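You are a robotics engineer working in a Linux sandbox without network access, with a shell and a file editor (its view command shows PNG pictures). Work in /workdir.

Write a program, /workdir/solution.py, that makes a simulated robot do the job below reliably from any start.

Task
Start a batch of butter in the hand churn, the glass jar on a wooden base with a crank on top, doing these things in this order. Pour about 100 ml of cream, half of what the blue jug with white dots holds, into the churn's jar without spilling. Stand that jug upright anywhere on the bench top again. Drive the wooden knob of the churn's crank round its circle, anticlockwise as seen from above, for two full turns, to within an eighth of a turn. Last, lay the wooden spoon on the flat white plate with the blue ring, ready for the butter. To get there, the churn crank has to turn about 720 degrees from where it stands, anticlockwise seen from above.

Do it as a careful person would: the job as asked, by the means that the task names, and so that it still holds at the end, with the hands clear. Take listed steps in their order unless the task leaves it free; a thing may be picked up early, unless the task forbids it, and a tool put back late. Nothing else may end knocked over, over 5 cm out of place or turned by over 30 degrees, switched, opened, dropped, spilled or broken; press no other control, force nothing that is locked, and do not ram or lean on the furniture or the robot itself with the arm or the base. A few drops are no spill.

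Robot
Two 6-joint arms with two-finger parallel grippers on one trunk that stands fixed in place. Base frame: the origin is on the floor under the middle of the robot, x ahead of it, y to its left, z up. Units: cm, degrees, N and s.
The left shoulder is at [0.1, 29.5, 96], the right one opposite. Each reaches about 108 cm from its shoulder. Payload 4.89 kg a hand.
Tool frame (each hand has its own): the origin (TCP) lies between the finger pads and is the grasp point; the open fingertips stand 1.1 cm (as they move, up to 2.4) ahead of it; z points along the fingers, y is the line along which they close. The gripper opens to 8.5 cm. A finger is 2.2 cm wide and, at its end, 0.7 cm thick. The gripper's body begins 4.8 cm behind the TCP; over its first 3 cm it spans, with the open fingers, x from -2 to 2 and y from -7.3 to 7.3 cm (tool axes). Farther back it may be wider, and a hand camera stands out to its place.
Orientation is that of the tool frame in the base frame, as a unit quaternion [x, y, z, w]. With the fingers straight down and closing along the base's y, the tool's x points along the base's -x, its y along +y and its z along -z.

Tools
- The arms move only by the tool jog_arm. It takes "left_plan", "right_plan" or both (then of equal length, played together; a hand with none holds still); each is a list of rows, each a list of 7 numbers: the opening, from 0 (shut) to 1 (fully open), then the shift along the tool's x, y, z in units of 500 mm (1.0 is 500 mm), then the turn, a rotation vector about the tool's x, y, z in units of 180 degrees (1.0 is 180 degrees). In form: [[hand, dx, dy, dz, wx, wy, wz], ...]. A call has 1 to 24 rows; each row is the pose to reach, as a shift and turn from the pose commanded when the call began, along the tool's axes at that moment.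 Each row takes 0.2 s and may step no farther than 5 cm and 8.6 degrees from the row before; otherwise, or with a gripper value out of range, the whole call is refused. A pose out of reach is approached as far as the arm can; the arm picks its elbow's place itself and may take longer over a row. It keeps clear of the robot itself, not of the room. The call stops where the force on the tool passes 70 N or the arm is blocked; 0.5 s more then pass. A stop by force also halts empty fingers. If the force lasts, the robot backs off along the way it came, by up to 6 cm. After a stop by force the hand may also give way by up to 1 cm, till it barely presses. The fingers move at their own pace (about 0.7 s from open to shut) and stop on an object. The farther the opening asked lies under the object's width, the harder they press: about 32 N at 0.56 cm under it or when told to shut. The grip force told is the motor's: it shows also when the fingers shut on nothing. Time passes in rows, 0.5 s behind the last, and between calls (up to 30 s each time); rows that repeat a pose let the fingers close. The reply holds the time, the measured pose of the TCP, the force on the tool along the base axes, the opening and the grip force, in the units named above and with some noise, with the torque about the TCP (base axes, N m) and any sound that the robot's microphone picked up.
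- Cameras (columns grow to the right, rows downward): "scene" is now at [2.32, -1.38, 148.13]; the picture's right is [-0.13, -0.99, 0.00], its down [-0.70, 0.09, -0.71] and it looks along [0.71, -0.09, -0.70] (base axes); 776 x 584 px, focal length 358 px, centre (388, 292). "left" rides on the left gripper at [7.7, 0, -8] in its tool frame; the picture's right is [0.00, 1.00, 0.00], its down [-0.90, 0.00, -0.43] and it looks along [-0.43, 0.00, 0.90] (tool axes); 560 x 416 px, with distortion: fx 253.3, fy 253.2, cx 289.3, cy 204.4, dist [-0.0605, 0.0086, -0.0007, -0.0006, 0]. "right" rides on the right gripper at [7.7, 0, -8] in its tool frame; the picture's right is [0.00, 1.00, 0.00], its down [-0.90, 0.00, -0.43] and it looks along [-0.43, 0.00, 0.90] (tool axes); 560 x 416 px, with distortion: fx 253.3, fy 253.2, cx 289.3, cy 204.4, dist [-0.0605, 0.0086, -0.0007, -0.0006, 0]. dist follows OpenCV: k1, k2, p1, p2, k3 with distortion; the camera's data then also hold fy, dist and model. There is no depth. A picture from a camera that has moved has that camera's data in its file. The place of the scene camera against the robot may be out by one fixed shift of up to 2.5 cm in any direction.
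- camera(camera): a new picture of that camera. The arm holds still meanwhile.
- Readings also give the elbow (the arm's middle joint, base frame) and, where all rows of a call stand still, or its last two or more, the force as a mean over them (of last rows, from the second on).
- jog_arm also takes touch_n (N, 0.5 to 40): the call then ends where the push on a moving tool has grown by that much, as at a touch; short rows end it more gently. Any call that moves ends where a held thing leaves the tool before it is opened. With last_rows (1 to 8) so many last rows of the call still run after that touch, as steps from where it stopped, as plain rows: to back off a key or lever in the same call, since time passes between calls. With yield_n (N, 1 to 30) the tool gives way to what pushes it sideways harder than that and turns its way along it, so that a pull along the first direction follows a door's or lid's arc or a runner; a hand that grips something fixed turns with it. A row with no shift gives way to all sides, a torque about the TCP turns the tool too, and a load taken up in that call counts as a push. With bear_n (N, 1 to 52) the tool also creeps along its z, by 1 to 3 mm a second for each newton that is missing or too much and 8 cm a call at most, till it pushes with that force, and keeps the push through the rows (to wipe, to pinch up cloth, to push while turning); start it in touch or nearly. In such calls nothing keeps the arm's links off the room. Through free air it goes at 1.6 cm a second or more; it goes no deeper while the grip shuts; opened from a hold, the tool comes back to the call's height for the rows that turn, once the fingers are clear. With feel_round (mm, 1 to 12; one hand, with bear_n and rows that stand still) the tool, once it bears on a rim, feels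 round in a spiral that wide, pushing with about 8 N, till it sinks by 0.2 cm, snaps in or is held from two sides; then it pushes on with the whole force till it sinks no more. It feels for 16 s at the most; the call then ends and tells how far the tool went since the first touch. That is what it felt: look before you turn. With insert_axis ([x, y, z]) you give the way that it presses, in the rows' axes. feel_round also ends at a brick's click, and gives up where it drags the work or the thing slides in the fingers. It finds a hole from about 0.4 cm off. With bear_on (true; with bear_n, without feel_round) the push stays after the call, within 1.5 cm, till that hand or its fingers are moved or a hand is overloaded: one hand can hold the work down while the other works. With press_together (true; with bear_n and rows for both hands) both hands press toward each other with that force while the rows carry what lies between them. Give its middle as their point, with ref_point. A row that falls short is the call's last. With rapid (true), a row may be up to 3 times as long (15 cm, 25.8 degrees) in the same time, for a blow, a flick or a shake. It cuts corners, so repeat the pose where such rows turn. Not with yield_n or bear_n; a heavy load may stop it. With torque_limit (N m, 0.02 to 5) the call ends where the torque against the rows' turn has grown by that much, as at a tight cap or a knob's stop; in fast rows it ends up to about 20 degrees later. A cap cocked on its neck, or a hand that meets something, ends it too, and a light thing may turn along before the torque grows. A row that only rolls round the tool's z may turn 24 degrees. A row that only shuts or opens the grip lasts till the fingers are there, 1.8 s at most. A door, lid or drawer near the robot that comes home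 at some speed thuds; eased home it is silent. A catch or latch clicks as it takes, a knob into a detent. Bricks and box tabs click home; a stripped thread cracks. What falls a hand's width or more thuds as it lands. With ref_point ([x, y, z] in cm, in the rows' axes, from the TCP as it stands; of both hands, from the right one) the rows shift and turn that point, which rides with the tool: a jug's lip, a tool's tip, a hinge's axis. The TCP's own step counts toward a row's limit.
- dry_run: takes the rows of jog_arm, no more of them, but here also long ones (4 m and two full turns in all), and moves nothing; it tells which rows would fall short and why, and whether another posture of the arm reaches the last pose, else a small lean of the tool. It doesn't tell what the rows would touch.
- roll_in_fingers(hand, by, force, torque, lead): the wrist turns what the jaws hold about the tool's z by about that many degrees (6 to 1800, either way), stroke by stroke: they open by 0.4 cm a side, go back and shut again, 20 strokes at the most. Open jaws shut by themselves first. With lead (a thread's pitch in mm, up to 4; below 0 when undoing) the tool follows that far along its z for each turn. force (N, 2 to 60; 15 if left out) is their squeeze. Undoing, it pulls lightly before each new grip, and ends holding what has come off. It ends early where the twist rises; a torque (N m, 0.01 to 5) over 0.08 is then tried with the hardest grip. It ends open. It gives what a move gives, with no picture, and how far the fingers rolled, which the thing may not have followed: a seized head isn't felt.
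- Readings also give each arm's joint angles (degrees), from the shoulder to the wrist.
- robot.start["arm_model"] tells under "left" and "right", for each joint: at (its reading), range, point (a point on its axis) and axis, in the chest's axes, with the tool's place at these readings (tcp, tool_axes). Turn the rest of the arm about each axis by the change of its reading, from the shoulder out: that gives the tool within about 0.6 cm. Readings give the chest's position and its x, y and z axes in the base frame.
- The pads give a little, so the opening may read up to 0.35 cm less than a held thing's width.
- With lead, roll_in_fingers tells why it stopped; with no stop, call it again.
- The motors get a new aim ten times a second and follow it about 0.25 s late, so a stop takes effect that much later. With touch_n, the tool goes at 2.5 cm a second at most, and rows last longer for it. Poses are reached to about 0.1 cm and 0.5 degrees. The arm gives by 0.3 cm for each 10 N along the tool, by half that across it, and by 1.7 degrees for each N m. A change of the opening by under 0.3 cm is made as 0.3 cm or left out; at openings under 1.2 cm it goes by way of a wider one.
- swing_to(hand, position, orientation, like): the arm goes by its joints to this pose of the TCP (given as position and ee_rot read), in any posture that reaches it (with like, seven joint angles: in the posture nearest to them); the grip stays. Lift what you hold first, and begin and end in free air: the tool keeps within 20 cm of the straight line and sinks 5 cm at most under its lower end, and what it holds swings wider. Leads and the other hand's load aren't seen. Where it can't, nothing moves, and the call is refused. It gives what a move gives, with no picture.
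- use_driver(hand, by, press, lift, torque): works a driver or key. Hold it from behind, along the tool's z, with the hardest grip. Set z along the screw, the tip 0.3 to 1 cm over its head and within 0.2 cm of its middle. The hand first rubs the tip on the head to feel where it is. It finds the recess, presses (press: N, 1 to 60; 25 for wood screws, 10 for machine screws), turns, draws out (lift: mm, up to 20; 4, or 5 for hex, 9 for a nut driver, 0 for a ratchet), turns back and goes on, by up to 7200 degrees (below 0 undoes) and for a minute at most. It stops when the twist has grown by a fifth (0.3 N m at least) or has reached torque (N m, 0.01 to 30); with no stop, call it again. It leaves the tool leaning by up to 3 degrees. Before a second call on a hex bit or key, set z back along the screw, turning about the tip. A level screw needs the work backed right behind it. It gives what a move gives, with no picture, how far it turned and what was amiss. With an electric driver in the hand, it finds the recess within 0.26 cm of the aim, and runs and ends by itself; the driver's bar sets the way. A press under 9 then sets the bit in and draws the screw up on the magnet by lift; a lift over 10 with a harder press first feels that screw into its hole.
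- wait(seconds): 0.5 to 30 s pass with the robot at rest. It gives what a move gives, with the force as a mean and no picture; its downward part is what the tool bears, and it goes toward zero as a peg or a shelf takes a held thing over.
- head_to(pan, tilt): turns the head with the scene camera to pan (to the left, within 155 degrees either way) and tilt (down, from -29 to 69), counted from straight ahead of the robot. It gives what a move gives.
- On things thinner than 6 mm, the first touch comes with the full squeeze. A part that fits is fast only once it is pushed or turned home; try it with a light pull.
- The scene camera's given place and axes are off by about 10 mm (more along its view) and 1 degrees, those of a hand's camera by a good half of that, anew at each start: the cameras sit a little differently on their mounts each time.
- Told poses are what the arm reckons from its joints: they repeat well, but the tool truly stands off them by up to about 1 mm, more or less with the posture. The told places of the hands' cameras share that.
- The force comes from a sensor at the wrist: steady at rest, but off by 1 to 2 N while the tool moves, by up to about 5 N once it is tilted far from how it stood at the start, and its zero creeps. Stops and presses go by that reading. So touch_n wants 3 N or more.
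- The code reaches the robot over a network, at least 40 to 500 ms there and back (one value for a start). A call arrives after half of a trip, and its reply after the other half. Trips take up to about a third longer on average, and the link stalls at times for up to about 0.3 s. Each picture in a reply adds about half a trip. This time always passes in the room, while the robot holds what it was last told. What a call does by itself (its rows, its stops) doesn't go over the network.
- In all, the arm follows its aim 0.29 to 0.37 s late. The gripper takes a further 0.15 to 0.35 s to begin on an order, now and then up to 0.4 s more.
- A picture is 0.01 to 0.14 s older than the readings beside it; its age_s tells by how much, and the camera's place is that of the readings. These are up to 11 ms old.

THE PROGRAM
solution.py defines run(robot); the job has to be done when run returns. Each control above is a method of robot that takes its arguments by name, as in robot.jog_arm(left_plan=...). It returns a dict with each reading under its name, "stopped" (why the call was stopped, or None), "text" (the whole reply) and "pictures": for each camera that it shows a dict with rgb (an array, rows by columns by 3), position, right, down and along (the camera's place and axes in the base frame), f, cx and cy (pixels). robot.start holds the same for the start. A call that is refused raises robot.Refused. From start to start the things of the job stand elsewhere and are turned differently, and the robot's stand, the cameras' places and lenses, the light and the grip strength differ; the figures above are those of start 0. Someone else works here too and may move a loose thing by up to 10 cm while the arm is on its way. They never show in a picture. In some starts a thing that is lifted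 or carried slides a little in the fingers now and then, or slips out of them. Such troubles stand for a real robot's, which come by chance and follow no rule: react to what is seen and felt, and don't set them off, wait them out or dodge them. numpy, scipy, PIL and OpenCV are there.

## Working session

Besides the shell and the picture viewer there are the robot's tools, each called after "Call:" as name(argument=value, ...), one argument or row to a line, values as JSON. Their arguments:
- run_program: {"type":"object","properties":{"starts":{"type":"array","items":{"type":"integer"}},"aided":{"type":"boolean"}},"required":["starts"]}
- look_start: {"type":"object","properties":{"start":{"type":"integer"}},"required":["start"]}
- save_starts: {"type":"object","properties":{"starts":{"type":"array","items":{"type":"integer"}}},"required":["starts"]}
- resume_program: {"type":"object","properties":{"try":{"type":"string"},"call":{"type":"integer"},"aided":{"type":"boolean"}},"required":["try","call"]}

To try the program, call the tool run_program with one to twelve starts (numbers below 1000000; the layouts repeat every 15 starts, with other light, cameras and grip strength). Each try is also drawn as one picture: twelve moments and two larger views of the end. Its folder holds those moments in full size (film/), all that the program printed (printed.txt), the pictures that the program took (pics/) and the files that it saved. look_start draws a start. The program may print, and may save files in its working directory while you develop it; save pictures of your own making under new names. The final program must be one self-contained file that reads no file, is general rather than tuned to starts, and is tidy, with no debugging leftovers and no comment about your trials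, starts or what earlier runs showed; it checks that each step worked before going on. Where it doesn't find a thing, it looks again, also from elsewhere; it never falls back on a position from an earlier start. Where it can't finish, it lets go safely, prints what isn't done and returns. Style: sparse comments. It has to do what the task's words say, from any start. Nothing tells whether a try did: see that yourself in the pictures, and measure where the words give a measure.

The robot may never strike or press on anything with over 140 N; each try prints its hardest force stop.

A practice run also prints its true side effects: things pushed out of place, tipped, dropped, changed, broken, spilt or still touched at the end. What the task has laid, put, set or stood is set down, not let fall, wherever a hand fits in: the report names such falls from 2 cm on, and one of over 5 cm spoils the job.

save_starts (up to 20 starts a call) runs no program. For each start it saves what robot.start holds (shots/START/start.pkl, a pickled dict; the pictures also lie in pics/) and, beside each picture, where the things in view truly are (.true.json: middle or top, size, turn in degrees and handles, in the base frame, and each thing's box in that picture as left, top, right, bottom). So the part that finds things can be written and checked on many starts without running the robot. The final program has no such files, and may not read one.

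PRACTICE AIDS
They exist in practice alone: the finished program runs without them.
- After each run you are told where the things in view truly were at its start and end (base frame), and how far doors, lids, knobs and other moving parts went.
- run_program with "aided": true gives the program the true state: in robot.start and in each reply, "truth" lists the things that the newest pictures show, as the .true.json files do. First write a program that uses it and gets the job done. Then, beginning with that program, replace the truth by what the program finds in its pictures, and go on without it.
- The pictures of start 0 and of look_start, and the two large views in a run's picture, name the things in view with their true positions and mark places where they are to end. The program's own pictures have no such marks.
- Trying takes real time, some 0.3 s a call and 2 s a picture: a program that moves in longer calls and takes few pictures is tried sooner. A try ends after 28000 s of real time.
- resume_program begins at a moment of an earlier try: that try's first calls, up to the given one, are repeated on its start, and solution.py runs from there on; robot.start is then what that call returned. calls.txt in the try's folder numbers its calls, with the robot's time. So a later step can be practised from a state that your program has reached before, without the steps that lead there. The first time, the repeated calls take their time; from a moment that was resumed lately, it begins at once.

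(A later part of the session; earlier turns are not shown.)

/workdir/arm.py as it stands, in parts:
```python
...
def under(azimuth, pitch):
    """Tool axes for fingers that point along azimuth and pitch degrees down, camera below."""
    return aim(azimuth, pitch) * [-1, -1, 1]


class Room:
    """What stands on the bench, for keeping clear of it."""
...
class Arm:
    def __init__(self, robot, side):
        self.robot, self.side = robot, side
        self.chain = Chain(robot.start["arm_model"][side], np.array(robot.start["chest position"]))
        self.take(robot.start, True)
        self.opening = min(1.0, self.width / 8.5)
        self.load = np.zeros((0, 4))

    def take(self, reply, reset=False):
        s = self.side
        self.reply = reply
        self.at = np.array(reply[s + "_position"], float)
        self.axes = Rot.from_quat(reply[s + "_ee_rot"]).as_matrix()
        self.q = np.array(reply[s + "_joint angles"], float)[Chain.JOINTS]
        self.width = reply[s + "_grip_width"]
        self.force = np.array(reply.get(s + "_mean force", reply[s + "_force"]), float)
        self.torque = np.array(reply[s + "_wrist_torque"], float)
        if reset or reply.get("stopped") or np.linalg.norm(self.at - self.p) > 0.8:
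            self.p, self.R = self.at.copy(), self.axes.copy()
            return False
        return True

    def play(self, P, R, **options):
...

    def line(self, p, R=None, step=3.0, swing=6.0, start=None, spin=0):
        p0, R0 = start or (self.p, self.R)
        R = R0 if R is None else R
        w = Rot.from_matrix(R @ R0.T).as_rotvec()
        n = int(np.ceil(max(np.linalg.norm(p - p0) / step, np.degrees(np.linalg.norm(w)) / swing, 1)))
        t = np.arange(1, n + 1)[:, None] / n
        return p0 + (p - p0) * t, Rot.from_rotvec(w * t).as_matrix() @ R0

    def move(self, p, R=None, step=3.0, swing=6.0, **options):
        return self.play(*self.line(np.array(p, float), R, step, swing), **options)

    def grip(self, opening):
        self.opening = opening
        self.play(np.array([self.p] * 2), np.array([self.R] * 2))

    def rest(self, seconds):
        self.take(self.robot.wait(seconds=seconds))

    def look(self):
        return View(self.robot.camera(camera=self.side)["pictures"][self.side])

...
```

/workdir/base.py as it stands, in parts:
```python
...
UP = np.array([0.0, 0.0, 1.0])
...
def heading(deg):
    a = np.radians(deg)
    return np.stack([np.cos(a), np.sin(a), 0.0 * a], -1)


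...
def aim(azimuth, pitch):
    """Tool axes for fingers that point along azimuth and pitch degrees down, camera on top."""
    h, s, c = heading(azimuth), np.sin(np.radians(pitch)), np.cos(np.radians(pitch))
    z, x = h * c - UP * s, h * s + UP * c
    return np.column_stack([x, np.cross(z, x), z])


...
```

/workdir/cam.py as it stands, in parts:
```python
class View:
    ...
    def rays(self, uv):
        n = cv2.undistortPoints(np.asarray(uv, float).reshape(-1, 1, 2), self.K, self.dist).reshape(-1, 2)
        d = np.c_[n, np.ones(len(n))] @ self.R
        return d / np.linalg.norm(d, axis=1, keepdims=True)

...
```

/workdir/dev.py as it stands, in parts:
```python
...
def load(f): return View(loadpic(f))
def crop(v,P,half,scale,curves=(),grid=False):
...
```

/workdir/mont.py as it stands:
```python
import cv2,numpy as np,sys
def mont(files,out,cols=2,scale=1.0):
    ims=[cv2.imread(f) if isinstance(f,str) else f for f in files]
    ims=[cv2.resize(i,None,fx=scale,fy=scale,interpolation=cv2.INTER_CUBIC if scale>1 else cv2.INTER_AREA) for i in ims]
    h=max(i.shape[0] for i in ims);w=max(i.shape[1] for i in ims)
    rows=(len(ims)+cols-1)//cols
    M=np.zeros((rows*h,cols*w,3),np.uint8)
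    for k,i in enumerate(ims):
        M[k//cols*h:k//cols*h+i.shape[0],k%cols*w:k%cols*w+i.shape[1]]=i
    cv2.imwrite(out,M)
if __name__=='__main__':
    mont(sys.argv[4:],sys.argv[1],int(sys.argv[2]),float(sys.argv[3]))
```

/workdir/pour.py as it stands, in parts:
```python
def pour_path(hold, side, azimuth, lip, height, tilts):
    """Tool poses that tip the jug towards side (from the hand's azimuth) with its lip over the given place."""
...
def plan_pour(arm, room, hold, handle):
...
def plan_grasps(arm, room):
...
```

```bash
cd /workdir; cut -c1-220 runs/005_start0/printed.txt | head -30; F=($(ls runs/005_start0/pics/*left.png)); echo ${F[@]##*/}; python mont.py v/a.png 3 1 ${F[@]:1:6} ${F[@]: -4:3};  python mont.py v/b.png 3 1 ${F[@]:7:9}
```

```text
68 -5 (np.float64(2.659357796337053), (-45, -60, array([91.99, 15.31, 80.  ]), 6.5), np.float64(1.9593577963370528), np.float64(2.732918522345966), np.float64(2.245069095389921))
True
True
empty 19.4 [-0.29  0.03  0.61] [0.   0.01 0.01]
empty 28.0 [-0.31  0.03  0.63] [-0.08 -0.01 -0.02]
7.15 31.9 [-0.26  0.5   0.48]
full 42.3 [-0.28  0.17 -3.21] [-0.04 -0.07 -0.02]
full 50.9 [-0.26  0.16 -3.23] [-0.04 -0.11 -0.01]
full 59.5 [-0.21  0.11 -3.26] [-0.04 -0.07 -0.01]
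lifted {'name': 'coffee bean jug', 'centre': [78.9, 29.0, 87.5], 'size': [12.0, 6.8, 9.0], 'yaw': 155.0, 'tilt': 0, 'foot_top_z': [83.0, 92.0], 'handles': [[74.2, 31.2, 88.4]]} [81.03 27.95 88.83] 7.15
lifted {'name': 'skim milk jug', 'centre': [72.5, 69.2, 86.0], 'size': [15.1, 9.9, 12.0], 'yaw': 90.0, 'tilt': 0, 'foot_top_z': [80.0, 92.0], 'handles': [[72.5, 76.0, 87.2]]} [81.03 27.95 88.83] 7.15
over {'name': 'coffee bean jug', 'centre': [92.3, 20.9, 103.7], 'size': [12.0, 6.8, 9.0], 'yaw': 100.0, 'tilt': 0, 'foot_top_z': [99.2, 108.2], 'handles': [[91.4, 26.0, 104.6]]} [ 92.73  18.48 105.11] 7.15
over 75.0 [ 0.59  0.12 -3.13] [-0.05  0.05 -0.07]
25 True [ 0.   0.5 -2.8]
25 {'name': 'coffee bean jug', 'centre': [92.8, 22.1, 104.8], 'size': [12.0, 6.8, 9.0], 'yaw': 102.0, 'tilt': 25, 'foot_top_z': [97.9, 111.8], 'handles': [[91.7, 26.5, 107.6]]} [ 93.03  19.4  105.23] 7.15
32 True [-0.4  0.7 -2.8]
32 {'name': 'coffee bean jug', 'centre': [92.8, 22.3, 104.9], 'size': [12.0, 6.8, 9.0], 'yaw': 103.0, 'tilt': 32, 'foot_top_z': [97.4, 112.4], 'handles': [[91.6, 26.3, 108.2]]} [ 93.03  19.55 104.97] 7.15
36 True [-0.7  0.8 -2.9]
36 {'name': 'coffee bean jug', 'centre': [92.8, 22.4, 104.9], 'size': [12.0, 6.8, 9.0], 'yaw': 105.0, 'tilt': 36, 'foot_top_z': [97.2, 112.6], 'handles': [[91.6, 26.2, 108.4]]} [ 93.09  19.63 104.81] 7.15
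40 True [-0.4  1.1 -2.7]
40 {'name': 'coffee bean jug', 'centre': [92.8, 22.4, 105.0], 'size': [12.0, 6.8, 9.0], 'yaw': 106.0, 'tilt': 40, 'foot_top_z': [97.1, 112.8], 'handles': [[91.4, 25.9, 108.7]]} [ 93.04  19.67 104.65] 7.15
44 True [-0.3  1.1 -3.6]
44 {'name': 'coffee bean jug', 'centre': [92.8, 22.4, 104.9], 'size': [12.0, 6.8, 9.0], 'yaw': 107.0, 'tilt': 44, 'foot_top_z': [96.9, 112.9], 'handles': [[91.4, 25.6, 108.8]]} [ 93.06  19.67 104.38] 7.15
48 True [-0.3  0.6 -2.5]
48 {'name': 'coffee bean jug', 'centre': [92.8, 22.3, 104.8], 'size': [12.0, 6.8, 9.0], 'yaw': 109.0, 'tilt': 48, 'foot_top_z': [96.7, 112.9], 'handles': [[91.4, 25.3, 108.9]]} [ 93.1   19.7  104.16] 7.15
52 True [-0.1  1.7 -3.4]
52 {'name': 'coffee bean jug', 'centre': [92.7, 22.2, 104.8], 'size': [12.0, 6.8, 9.0], 'yaw': 112.0, 'tilt': 52, 'foot_top_z': [96.6, 113.0], 'handles': [[91.2, 24.9, 109.1]]} [ 93.05  19.62 103.94] 7.15
55 True [-0.1  0.9 -3.2]
55 {'name': 'coffee bean jug', 'centre': [92.7, 22.2, 105.1], 'size': [12.0, 6.8, 9.0], 'yaw': 113.0, 'tilt': 55, 'foot_top_z': [96.9, 113.3], 'handles': [[91.1, 24.7, 109.5]]} [ 93.    19.64 104.16] 7.15
58 True [-0.1  1.5 -3.3]
000_left.png 004_left.png 006_left.png 008_left.png 015_left.png 017_left.png 026_left.png 031_left.png 036_left.png 039_left.png 042_left.png 045_left.png 048_left.png 051_left.png 054_left.png 057_left.png 060_left.png 063_left.png 068_left.png 088_left.png 090_left.png 092_left.png
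```

View /workdir/v/a.png

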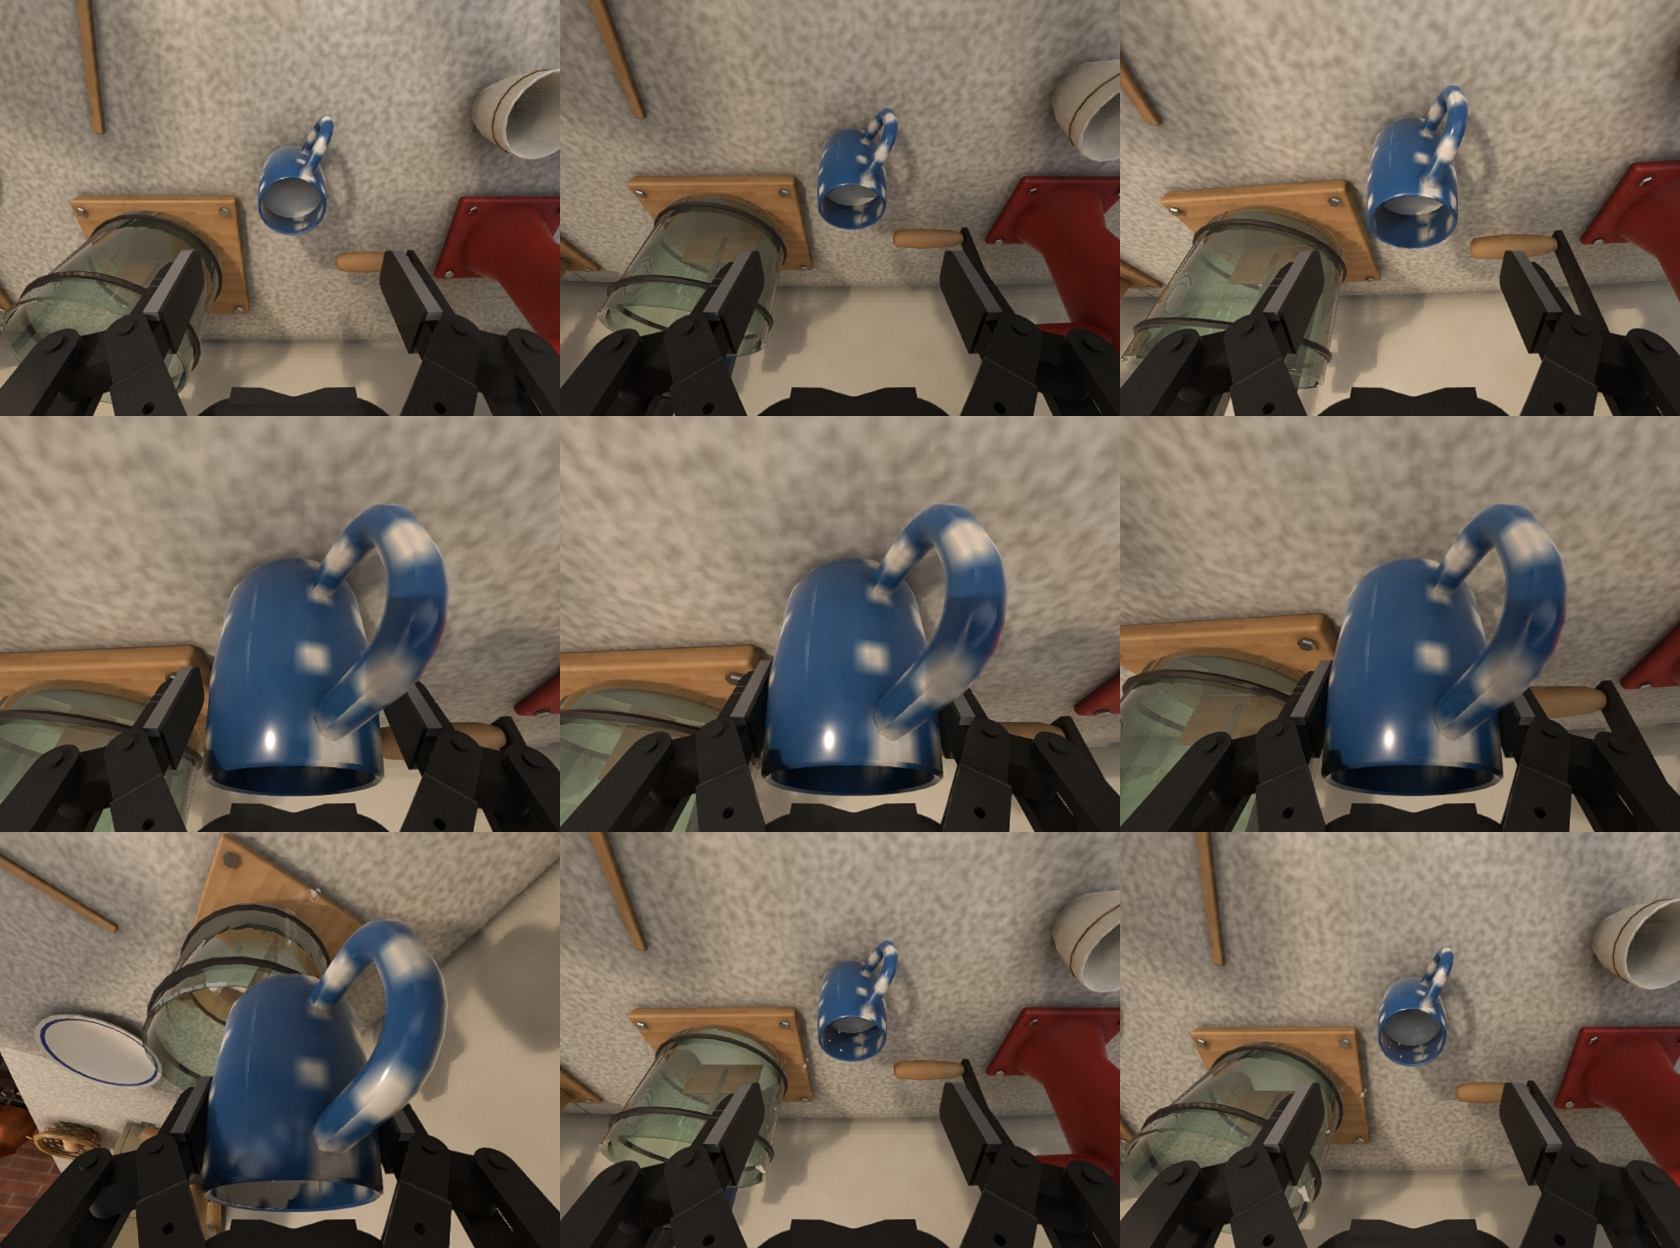

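View /workdir/v/b.png

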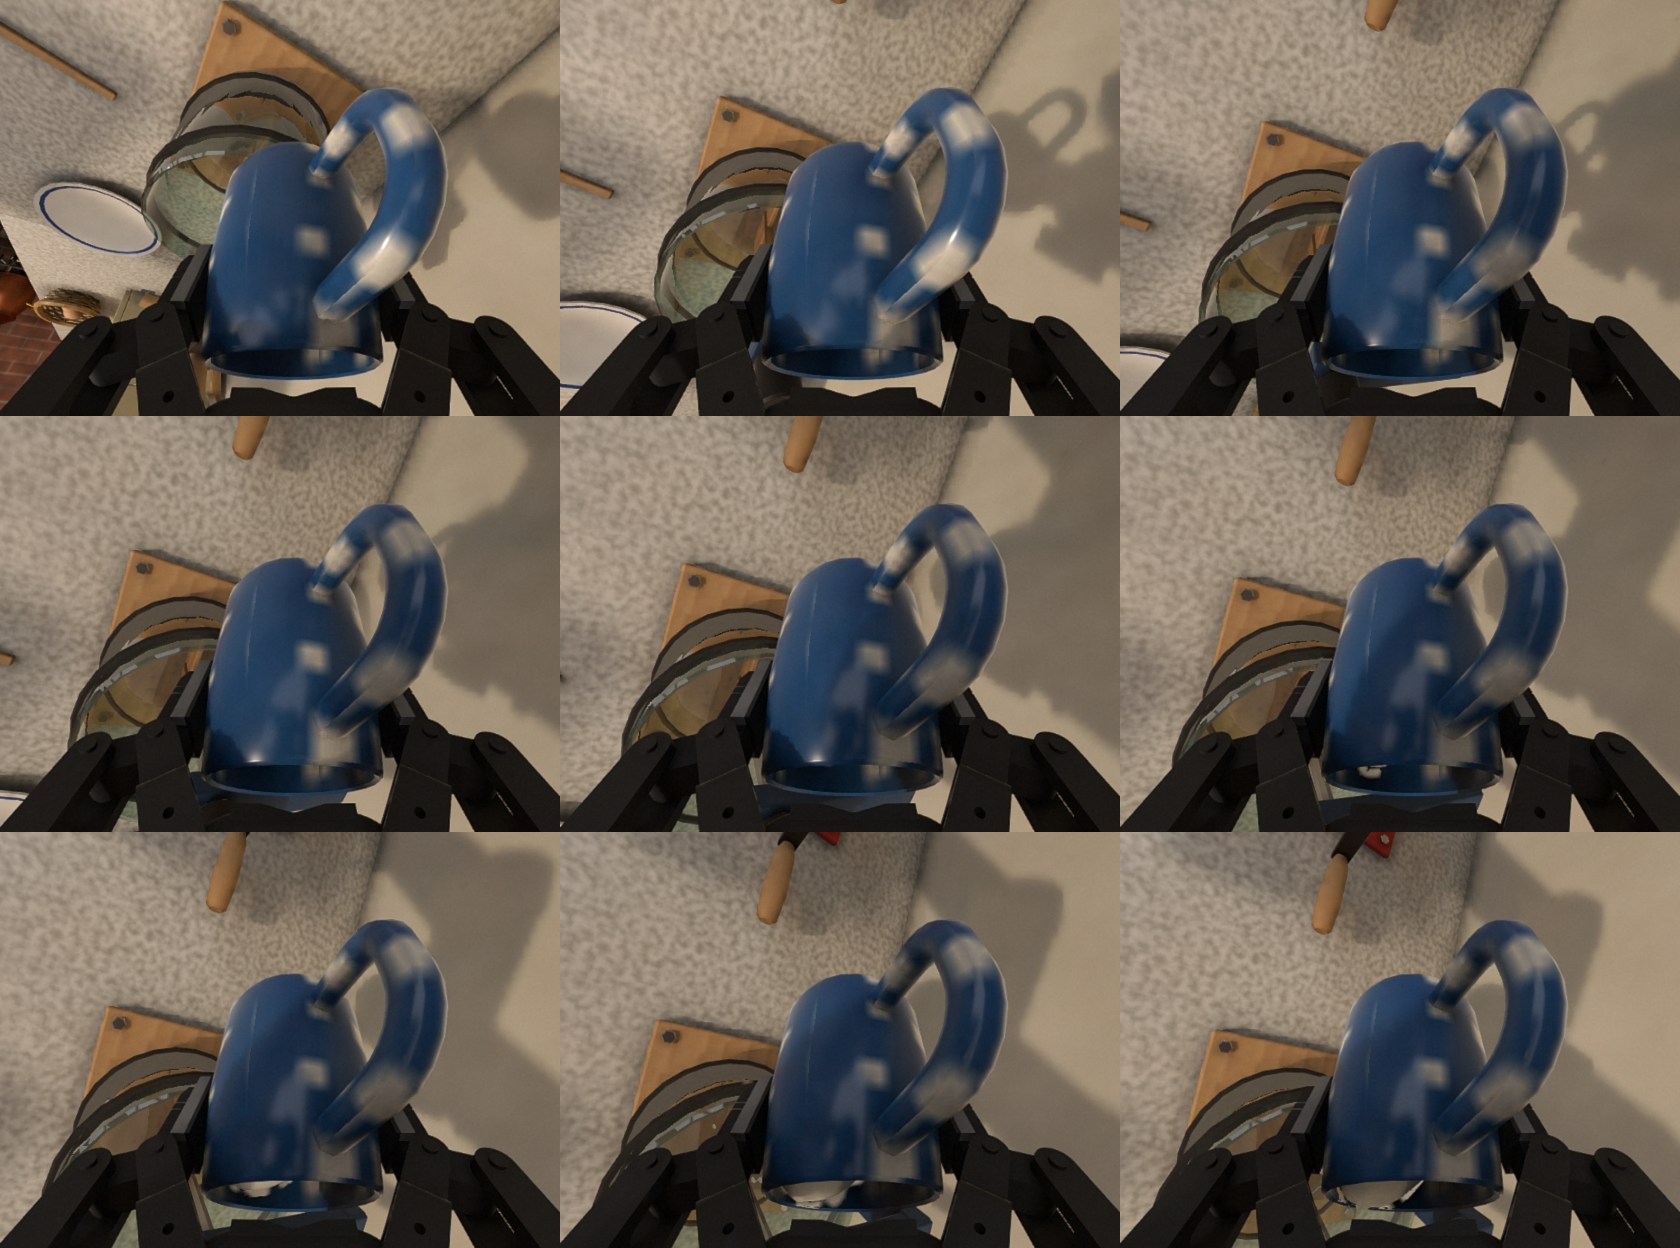

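```bash
cd /workdir; cat > t.py <<'EOF'
from dev import *
D='runs/005_start0/pics/'
S=sorted(glob.glob(D+'*scene.png')); print([s[-13:] for s in S])
ims=[crop(load(f),[92,14,99],45,4) for f in S[-5:-1]]
a=np.hstack(ims)
b=np.hstack([crop(load(D+'092_left'),[93,12,90],90,4),crop(load(D+'090_left'),[88,21,88],90,4)])
c=np.hstack([crop(load(D+n+'_left'),load(D+n+'_left').c+load(D+n+'_left').rays([(250,350)])[0]*9,90,4)[180:600] for n in ('060','063')])
cv2.imwrite('v/a.png',np.vstack([a,b,c]))
EOF
python t.py; tail -48 runs/005_start0/calls.txt | head -30 | tr '\n' ';'
```

```text
['000_scene.png', '027_scene.png', '032_scene.png', '037_scene.png', '040_scene.png', '043_scene.png', '046_scene.png', '049_scene.png', '052_scene.png', '055_scene.png', '058_scene.png', '061_scene.png', '078_scene.png']
28 77.7 s camera;29 80.1 s jog_arm;30 80.2 s camera;31 80.3 s camera;32 82.1 s jog_arm;33 82.3 s camera;34 82.4 s camera;35 84.2 s jog_arm;36 84.2 s camera;37 84.4 s camera;38 86.2 s jog_arm;39 86.2 s camera;40 86.3 s camera;41 88.1 s jog_arm;42 88.2 s camera;43 88.3 s camera;44 90.1 s jog_arm;45 90.2 s camera;46 90.3 s camera;47 91.9 s jog_arm;48 92.0 s camera;49 92.1 s camera;50 93.7 s jog_arm;51 93.7 s camera;52 93.8 s camera;53 98.5 s wait;54 98.5 s camera;55 102.1 s jog_arm;56 110.7 s wait;57 110.8 s camera;
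```

View /workdir/v/a.png

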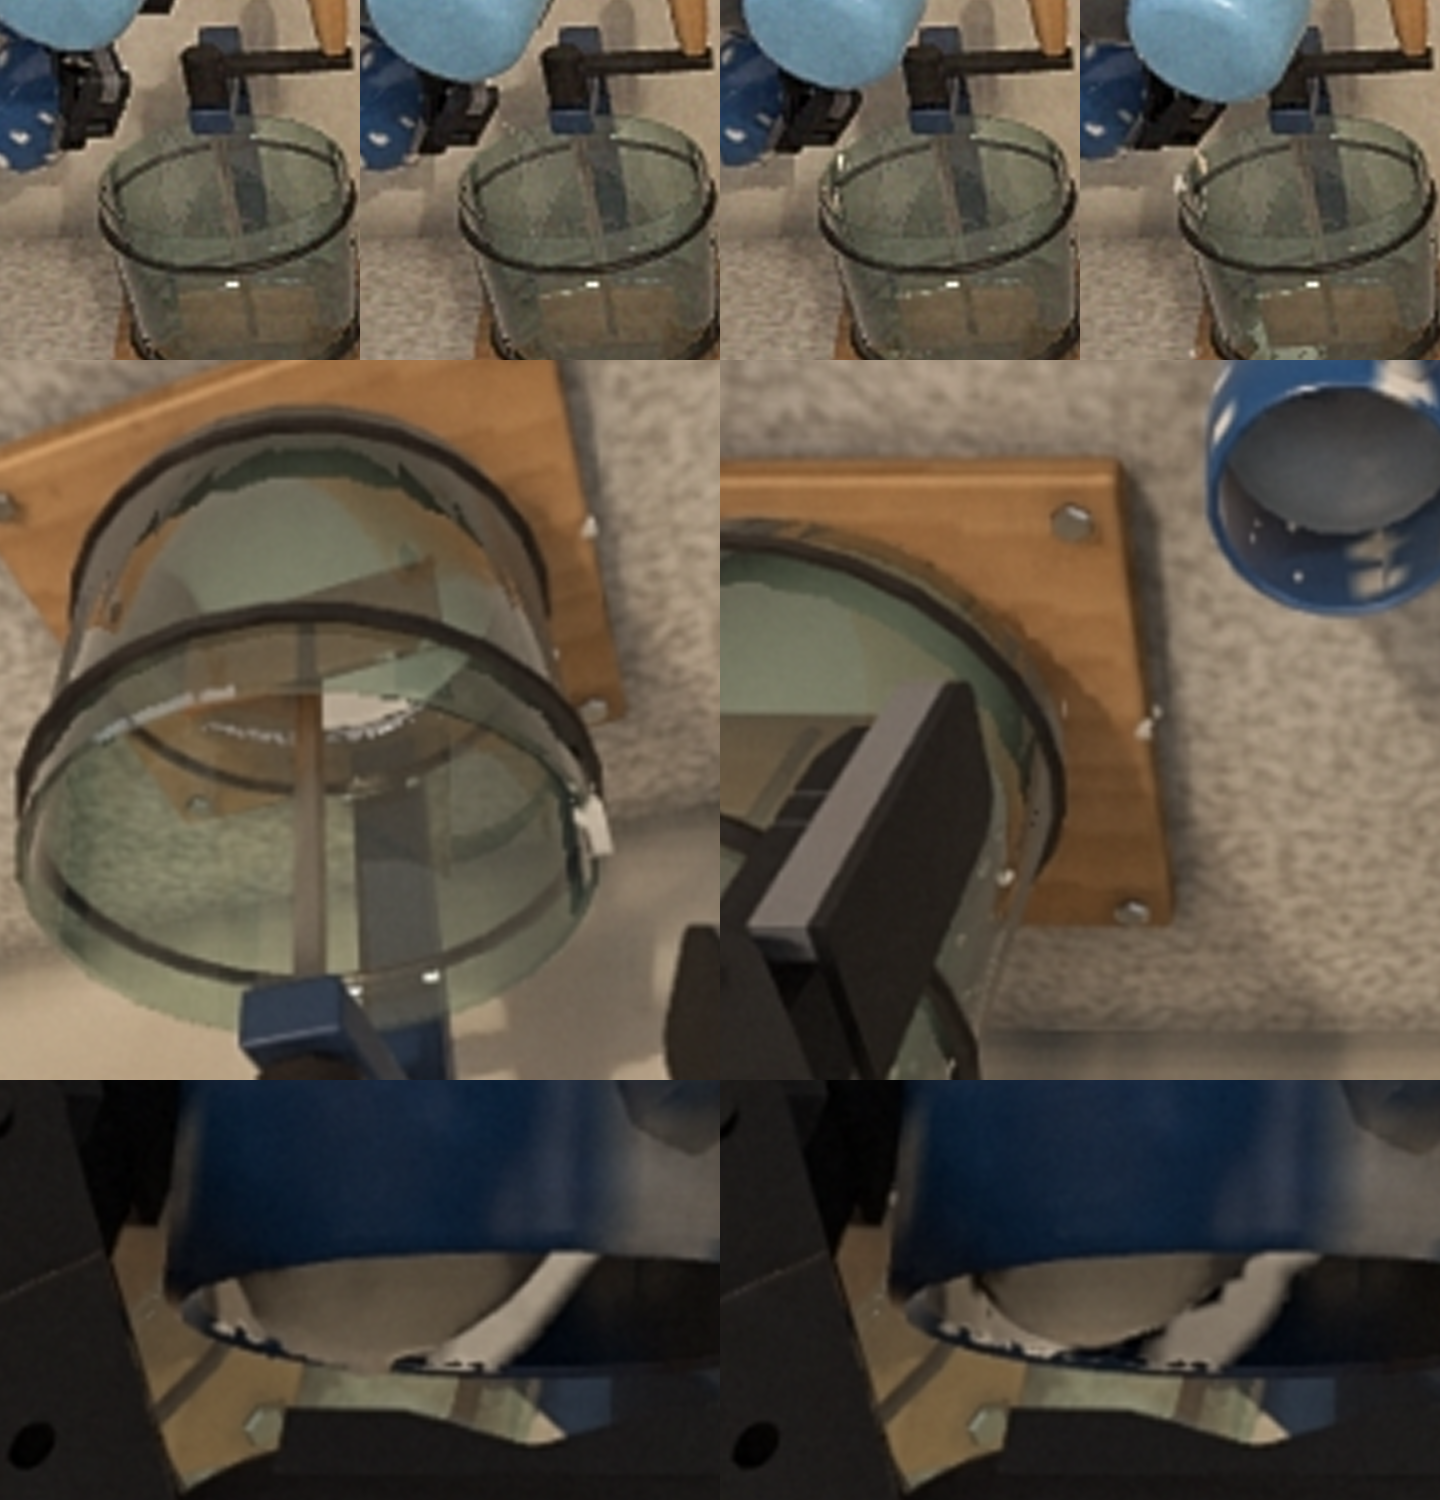

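```bash
cd /workdir; cat > ex3.py <<'EOF'


import pickle
def run(robot):
    np.set_printoptions(precision=2,suppress=True,linewidth=150)
    T={t['name']:t for t in robot.start['truth']}
    L=Arm(robot,'left'); Rr=Arm(robot,'right')
    room=Room([*T['churn jar']['centre'][:2],80])
    j=T['coffee bean jug']; at=np.array([*j['centre'][:2],80])-2.6*heading(j['yaw']); room.loose['jug']=(at,j['yaw'])
    Rr.move([40,-45,125],under(0,90),4,8)
    for g in plan_grasps(L,room):
        sc,pitch,az,p,R=g[:5]
        hold=(pitch,(at+UP*9-p)@R)
        b=plan_pour(L,room,hold,j['yaw']-az)
        if b[1]: break
    print(pitch,az,b)
    def weigh(tag,n=1):
        for i in range(n):
            L.rest(6); print(tag,L.reply['time'],L.force,L.torque)
    def view(A,t,az,pitch,d):
        R=under(az,pitch+25.5)
        cam=t-aim(az,pitch)[:,2]*d
        print(A.move(cam-R@np.array([7.7,0,-8]),R,4,8)); A.look()
    view(L,at+UP*8,0,62,24)
    L.move(p-R[:,2]*10,R)
    L.move(p,R,1)
    L.grip(0)
    side,azimuth,lip,height=b[1]
    P,Rs=pour_path(hold,side,azimuth,lip,height,np.array([0.]))
    L.move([*p[:2],P[0][2]],R,1.5)
    L.move(P[0],Rs[0],1.5,4); weigh('over')
    Rr.move([50,-25,105],under(20,45),4,8)
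    view(Rr,lip+UP*19,12,12,25)
    a=0
    for goal in (36,40,44,47,50,52,54,56,58):
        tl=np.linspace(a,goal,int((goal-a)/(3 if a==0 else 1))+2)[1:]; a=goal
        L.play(*pour_path(hold,side,azimuth,lip,height,tl)); Rr.look(); print(goal,L.reply['time'])
        if goal>=47: weigh(goal)
    Rr.look()
    L.play(*pour_path(hold,side,azimuth,lip,height,np.linspace(a,0,15)[1:])); weigh('over',1); Rr.look()
    Rr.move([50,-25,105],under(20,45),4,8)
    L.move([*p[:2],P[0][2]],R,1.5,4); L.move(p+UP*3,R,1.5)
    L.move(p-UP*1,R,0.3,touch_n=4)
    L.grip(1); 
    L.move(p-R[:,2]*10,R)
    view(L,at+UP*8,0,62,24)
EOF
cat base.py cam.py world.py arm.py pour.py ex3.py > solution.py
```

```text
(no output)
```

Call:
run_program(
  starts=[0],
  aided=true,
)

```text
start 0: the program ran to its end; ended at 116 s after 48 calls; force stops 0; side effects: none; picture: runs/006_start0/film.png
truly, at the start (base frame, cm): coffee bean jug middle [78.8, 29.0, 84.5], turned 155.0 degrees; churn jar middle [93.0, 10.0, 89.3], turned -90.0 degrees; dairy bench top [84.0, -32.0, 80.0], turned -90.0 degrees; churn crank middle [93.0, 6.9, 98.8], turned to 0.0 degrees (shut 0.0, open 360.0); butter spoon middle [63.1, 8.0, 80.4], turned 169.0 degrees; plate middle [75.3, -22.1, 81.2], turned -110.0 degrees
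truly, at the end (base frame, cm): coffee bean jug middle [78.9, 28.9, 84.5], turned 155.0 degrees; churn jar middle [93.0, 10.0, 89.3], turned -90.0 degrees; dairy bench top [84.0, -32.0, 80.0], turned -90.0 degrees; churn crank middle [93.0, 6.9, 98.8], turned to 0.0 degrees (shut 0.0, open 360.0); butter spoon middle [63.1, 8.0, 80.4], turned 169.0 degrees; plate middle [75.3, -22.1, 81.2], turned -110.0 degrees; separator crank middle [91.0, 40.8, 89.7], turned to 0.0 degrees (shut 0.0, open 360.0); cream cup middle [73.0, 50.8, 83.5], turned 90.0 degrees; separator cock middle [80.3, 59.6, 112.2], turned to 0.0 degrees (shut 0.0, open 90.0); first dairy drawer middle [76.0, 54.3, 66.9], slid to -0.0 (shut 0.0, open 37.4); skim milk jug middle [72.5, 69.2, 86.0], turned 90.0 degrees
truly, parts that move: churn crank turns from 0 (shut) to 360 (open) degrees: 0 at the start, 0 to 0 on the way, 0 at the end; separator crank turns from 0 (shut) to 360 (open) degrees: 0 at the start, 0 to 0 on the way, 0 at the end; separator cock turns from 0 (shut) to 90 (open) degrees: 0 at the start, 0 to 0 on the way, 0 at the end; first dairy drawer slides from 0 (shut) to 374 (open) mm: -0 at the start, -0 to -0 on the way, -0 at the end; second dairy drawer slides from 0 (shut) to 374 (open) mm: -0 at the start, -0 to -0 on the way, -0 at the end
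68 -5 (np.float64(2.659357796337053), (-45, -60, array([91.99, 15.31, 80.  ]), 6.5), np.float64(1.9593577963370528), np.float64(2.732918522345966), np.float64(2.245069095389921))
True
over 26.6 [ 0.17  0.05 -2.86] [-0.01  0.03 -0.02]
True
36 35.6
40 37.5
44 39.4
47 41.1
47 47.8 [-0.48  0.86 -2.96] [-0.14 -0.07 -0.09]
50 49.3
50 56.1 [-0.46  0.81 -2.99] [-0.14 -0.13 -0.12]
52 57.5
52 64.1 [-0.43  0.78 -3.01] [-0.11 -0.1  -0.09]
54 65.5
54 72.4 [-0.37  0.79 -3.01] [-0.17 -0.06 -0.1 ]
56 73.7
56 80.4 [-0.37  0.79 -3.02] [-0.19 -0.05 -0.1 ]
58 81.8
58 88.4 [-0.37  0.82 -3.01] [-0.17 -0.08 -0.11]
over 98.7 [ 0.97 -0.59 -2.83] [ 0.07  0.1  -0.08]
True
```

```bash
cd /workdir; cat > t.py <<'EOF'
from dev import *
D=sorted(glob.glob('runs/*'))[-1]+'/pics/'
S=sorted(glob.glob(D+'*right.png'))[1:]; print([s[-13:] for s in S])
lip=np.array([91.99,15.31,103.3])
ims=[crop(load(f),[92,16,99],75,3,[lip-np.outer(np.arange(0,8,1.),UP)]) for f in S]
mont(ims,'v/a.png',4,0.9)
EOF
python t.py
```

```text
['017_right.png', '019_right.png', '022_right.png', '024_right.png', '026_right.png', '030_right.png', '034_right.png', '038_right.png', '042_right.png', '046_right.png', '049_right.png', '053_right.png']
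```

View /workdir/v/a.png

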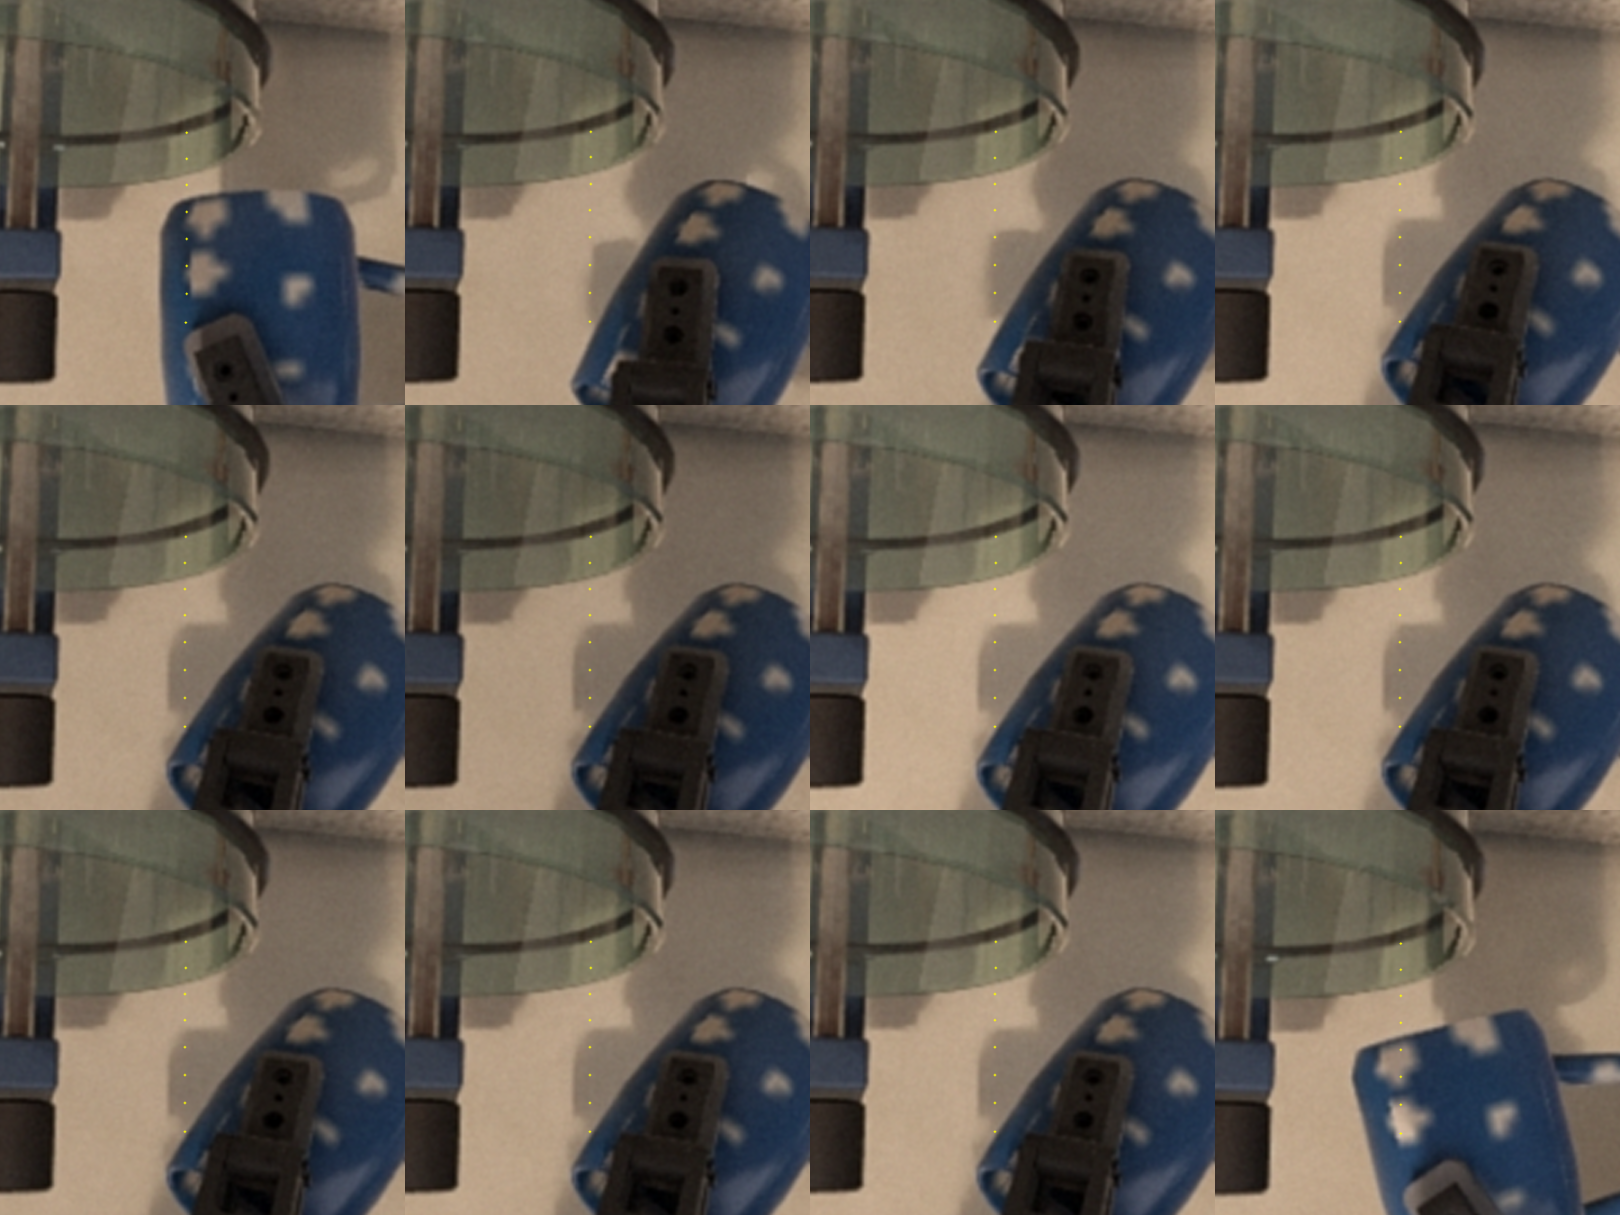

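```bash
cd /workdir; ls runs/006_start0/film; cat runs/006_start0/calls.txt | tr '\n' ';'; F=($(ls runs/006_start0/film/*)); python mont.py v/a.png 2 0.8 ${F[6]} ${F[9]}
```

```text
00_0s.png
01_6s.png
02_20s.png
03_27s.png
04_37s.png
05_48s.png
06_64s.png
07_72s.png
08_88s.png
09_99s.png
10_112s.png
11_116s.png
1 2.4 s jog_arm;2 6.3 s jog_arm;3 6.4 s camera;4 8.0 s jog_arm;5 10.9 s jog_arm;6 13.1 s jog_arm;7 16.5 s jog_arm;8 20.0 s jog_arm;9 26.6 s wait;10 29.0 s jog_arm;11 32.2 s jog_arm;12 32.2 s camera;13 35.6 s jog_arm;14 35.7 s camera;15 37.5 s jog_arm;16 37.6 s camera;17 39.4 s jog_arm;18 39.5 s camera;19 41.1 s jog_arm;20 41.1 s camera;21 47.8 s wait;22 49.3 s jog_arm;23 49.4 s camera;24 56.1 s wait;25 57.5 s jog_arm;26 57.5 s camera;27 64.1 s wait;28 65.5 s jog_arm;29 65.5 s camera;30 72.4 s wait;31 73.7 s jog_arm;32 73.8 s camera;33 80.4 s wait;34 81.8 s jog_arm;35 81.8 s camera;36 88.4 s wait;37 88.5 s camera;38 92.1 s jog_arm;39 98.7 s wait;40 98.7 s camera;41 101.9 s jog_arm;42 105.5 s jog_arm;43 108.4 s jog_arm;44 111.7 s jog_arm;45 113.2 s jog_arm;46 114.8 s jog_arm;47 116.1 s jog_arm;48 116.2 s camera;
```

View /workdir/v/a.png

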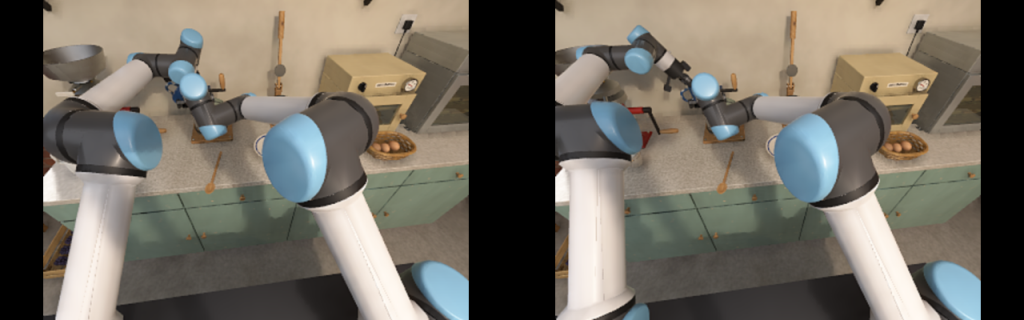

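```bash
cd /workdir; python - <<'EOF'
s=open('arm.py').read()
a=s.index('    def take(self'); b=s.index('    def line(self')
s=s[:a]+'''    def take(self, reply):
        s = self.side
        self.reply = reply
        self.p = np.array(reply[s + "_position"], float)
        self.R = Rot.from_quat(reply[s + "_ee_rot"]).as_matrix()
        self.width = reply[s + "_grip_width"]
        self.force = np.array(reply.get(s + "_mean force", reply[s + "_force"]), float)
        self.torque = np.array(reply[s + "_wrist_torque"], float)

    def play(self, P, R, **options):
        """Go through these poses; tell whether the last one was reached."""
        for i in range(0, len(P), 24):
            p, r = P[i:i + 24], R[i:i + 24]
            rows = np.c_[np.full(len(p), self.opening), (p - self.p) @ self.R / 50,
                         Rot.from_matrix(self.R.T @ r).as_rotvec() / np.pi]
            self.take(self.robot.jog_arm(**{self.side + "_plan": rows.tolist()}, **options))
            off = np.degrees(Rot.from_matrix(self.R.T @ r[-1]).magnitude())
            if self.reply["stopped"] or np.linalg.norm(self.p - p[-1]) > 0.8 or off > 2.5:
                print('SHORT',self.side,self.reply["stopped"],self.p,p[-1],off,self.reply['text'].split('time:')[0],self.reply['text'].split('tilt:')[-1]) #DBG
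                return False
        return True

'''+s[b:]
s=s.replace("self.take(robot.start, True)","self.take(robot.start)")
open('arm.py','w').write(s)
EOF
cat > ex3.py <<'EOF'


import pickle,time
def run(robot):
    np.set_printoptions(precision=2,suppress=True,linewidth=150)
    print(robot.start.keys())
    if 'arm_model' not in robot.start: robot.start['arm_model']=pickle.load(open('/workdir/shots/0/start.pkl','rb'))['arm_model']
    L=Arm(robot,'left'); Rr=Arm(robot,'right'); L.opening=0
    room=Room([93,10,80])
    at=np.array([78.8,29,80])-2.6*heading(155); room.loose['jug']=(at,155)
    for g in plan_grasps(L,room):
        sc,pitch,az,p,R=g[:5]
        hold=(pitch,(at+UP*9-p)@R)
        b=plan_pour(L,room,hold,155-az)
        if b[1]: break
    def weigh(tag,n=1):
        for i in range(n):
            L.rest(2); print(tag,L.reply['time'],L.force,L.torque,time.time()-t0)
    t0=time.time()
    side,azimuth,lip,height=b[1]
    R=aim(10,-10); cam=lip+UP*19-aim(10,15.5)[:,2]*27
    Rr.take(robot.swing_to(hand='right',position=[45,-20,110],orientation=Rot.from_matrix(R).as_quat().tolist(),like=[20,0,0,110,40,-90,0]))
    Rr.move(cam-R@[7.7,0,-8],R); print(Rr.reply['right_joint angles'])
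    a=0
    for goal in (44,48,51,54,57):
        tl=np.linspace(a,goal,int((goal-a)/(3 if a==0 else 1))+2)[1:]; a=goal
        L.play(*pour_path(hold,side,azimuth,lip,height,tl)); Rr.look(); print(goal,L.reply['time'],time.time()-t0)
        weigh(goal); Rr.look()
    weigh(goal);weigh(goal)
    Rr.look()
    L.play(*pour_path(hold,side,azimuth,lip,height,np.linspace(a,0,15)[1:])); weigh('over',1); Rr.look()
EOF
cat base.py cam.py world.py arm.py pour.py ex3.py > solution.py
```

```text
(no output)
```

Call:
resume_program(
  try="runs/006_start0",
  call=9,
  aided=true,
)

```text
start 0: the program ran to its end; ended at 71 s after 28 calls; force stops 0; side effects: bean jug is still touched; picture: runs/007_start0/film.png
truly, at the start (base frame, cm): coffee bean jug middle [78.8, 29.0, 84.5], turned 155.0 degrees; churn jar middle [93.0, 10.0, 89.3], turned -90.0 degrees; dairy bench top [84.0, -32.0, 80.0], turned -90.0 degrees; churn crank middle [93.0, 6.9, 98.8], turned to 0.0 degrees (shut 0.0, open 360.0); butter spoon middle [63.1, 8.0, 80.4], turned 169.0 degrees; plate middle [75.3, -22.1, 81.2], turned -110.0 degrees
truly, at the end (base frame, cm): coffee bean jug middle [92.3, 20.8, 103.9], turned 100.0 degrees; churn jar middle [93.0, 10.0, 89.3], turned -90.0 degrees; dairy bench top [84.0, -32.0, 80.0], turned -90.0 degrees; churn crank middle [93.0, 6.9, 98.8], turned to -0.0 degrees (shut 0.0, open 360.0); butter spoon middle [63.1, 8.0, 80.4], turned 169.0 degrees; plate middle [75.3, -22.1, 81.2], turned -110.0 degrees; separator crank middle [91.0, 40.8, 89.7], turned to 0.0 degrees (shut 0.0, open 360.0); second dairy drawer middle [76.0, -3.2, 66.9], slid to -0.0 (shut 0.0, open 37.4); cream cup middle [73.0, 50.8, 83.5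], turned 90.0 degrees
truly, parts that move: churn crank turns from 0 (shut) to 360 (open) degrees: 0 at the start, 0 to 0 on the way, -0 at the end; separator crank turns from 0 (shut) to 360 (open) degrees: 0 at the start, 0 to 0 on the way, 0 at the end; separator cock turns from 0 (shut) to 90 (open) degrees: 0 at the start, 0 to 0 on the way, 0 at the end; first dairy drawer slides from 0 (shut) to 374 (open) mm: -0 at the start, -0 to -0 on the way, -0 at the end; second dairy drawer slides from 0 (shut) to 374 (open) mm: -0 at the start, -0 to -0 on the way, -0 at the end
dict_keys(['stopped', 'text', 'time', 'left_position', 'left_ee_rot', 'left_force', 'left_mean force', 'left_wrist_torque', 'left_grip_width', 'left_gripper_force', 'left_joint angles', 'left_elbow', 'right_position', 'right_ee_rot', 'right_force', 'right_mean force', 'right_wrist_torque', 'right_grip_width', 'right_gripper_force', 'right_joint angles', 'right_elbow', 'chest position', 'chest axes', 'head pan, tilt', 'truth', 'pictures', 'arm_model'])
[36.3, 46.6, 0.0, 73.4, 40.9, -115.8, -4.6]
44 39.5 41.24440288543701
44 42.2 [-0.65  0.91 -2.69] [-0.18 -0.1  -0.12] 49.62228846549988
48 44.1 68.2376868724823
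48 46.7 [-0.56  0.95 -2.86] [-0.19 -0.09 -0.1 ] 79.32553005218506
51 48.4 96.22638964653015
51 51.1 [-0.48  1.06 -3.01] [-0.21 -0.1  -0.11] 103.4477002620697
54 52.7 120.63818621635437
54 55.4 [-0.34  0.96 -3.08] [-0.16 -0.08 -0.1 ] 153.13817381858826
57 57.1 180.17696332931519
57 59.8 [-0.58  1.21 -3.35] [-0.19 -0.12 -0.15] 216.41594409942627
57 62.5 [-0.57  1.22 -3.34] [-0.17 -0.13 -0.14] 251.9152374267578
57 65.0 [-0.57  1.2  -3.29] [-0.18 -0.11 -0.13] 277.963463306427
over 71.2 [ 0.22 -0.22 -2.77] [ 0.03  0.06 -0.02] 319.40800976753235
```

```bash
cd /workdir; cat > t.py <<'EOF'
from dev import *
D=sorted(glob.glob('runs/*'))[-1]+'/pics/'
S=sorted(glob.glob(D+'*right.png'))[-12:]; print([s[-13:] for s in S])
lip=np.array([91.99,15.31,103.3])
ims=[crop(load(f),[92,16,98],75,3,[lip-np.outer(np.arange(0,8,1.),UP)]) for f in S]
mont(ims,'v/a.png',4,0.9)
EOF
python t.py
```

```text
['020_right.png', '022_right.png', '024_right.png', '027_right.png', '029_right.png', '031_right.png', '034_right.png', '036_right.png', '038_right.png', '041_right.png', '045_right.png', '049_right.png']
```

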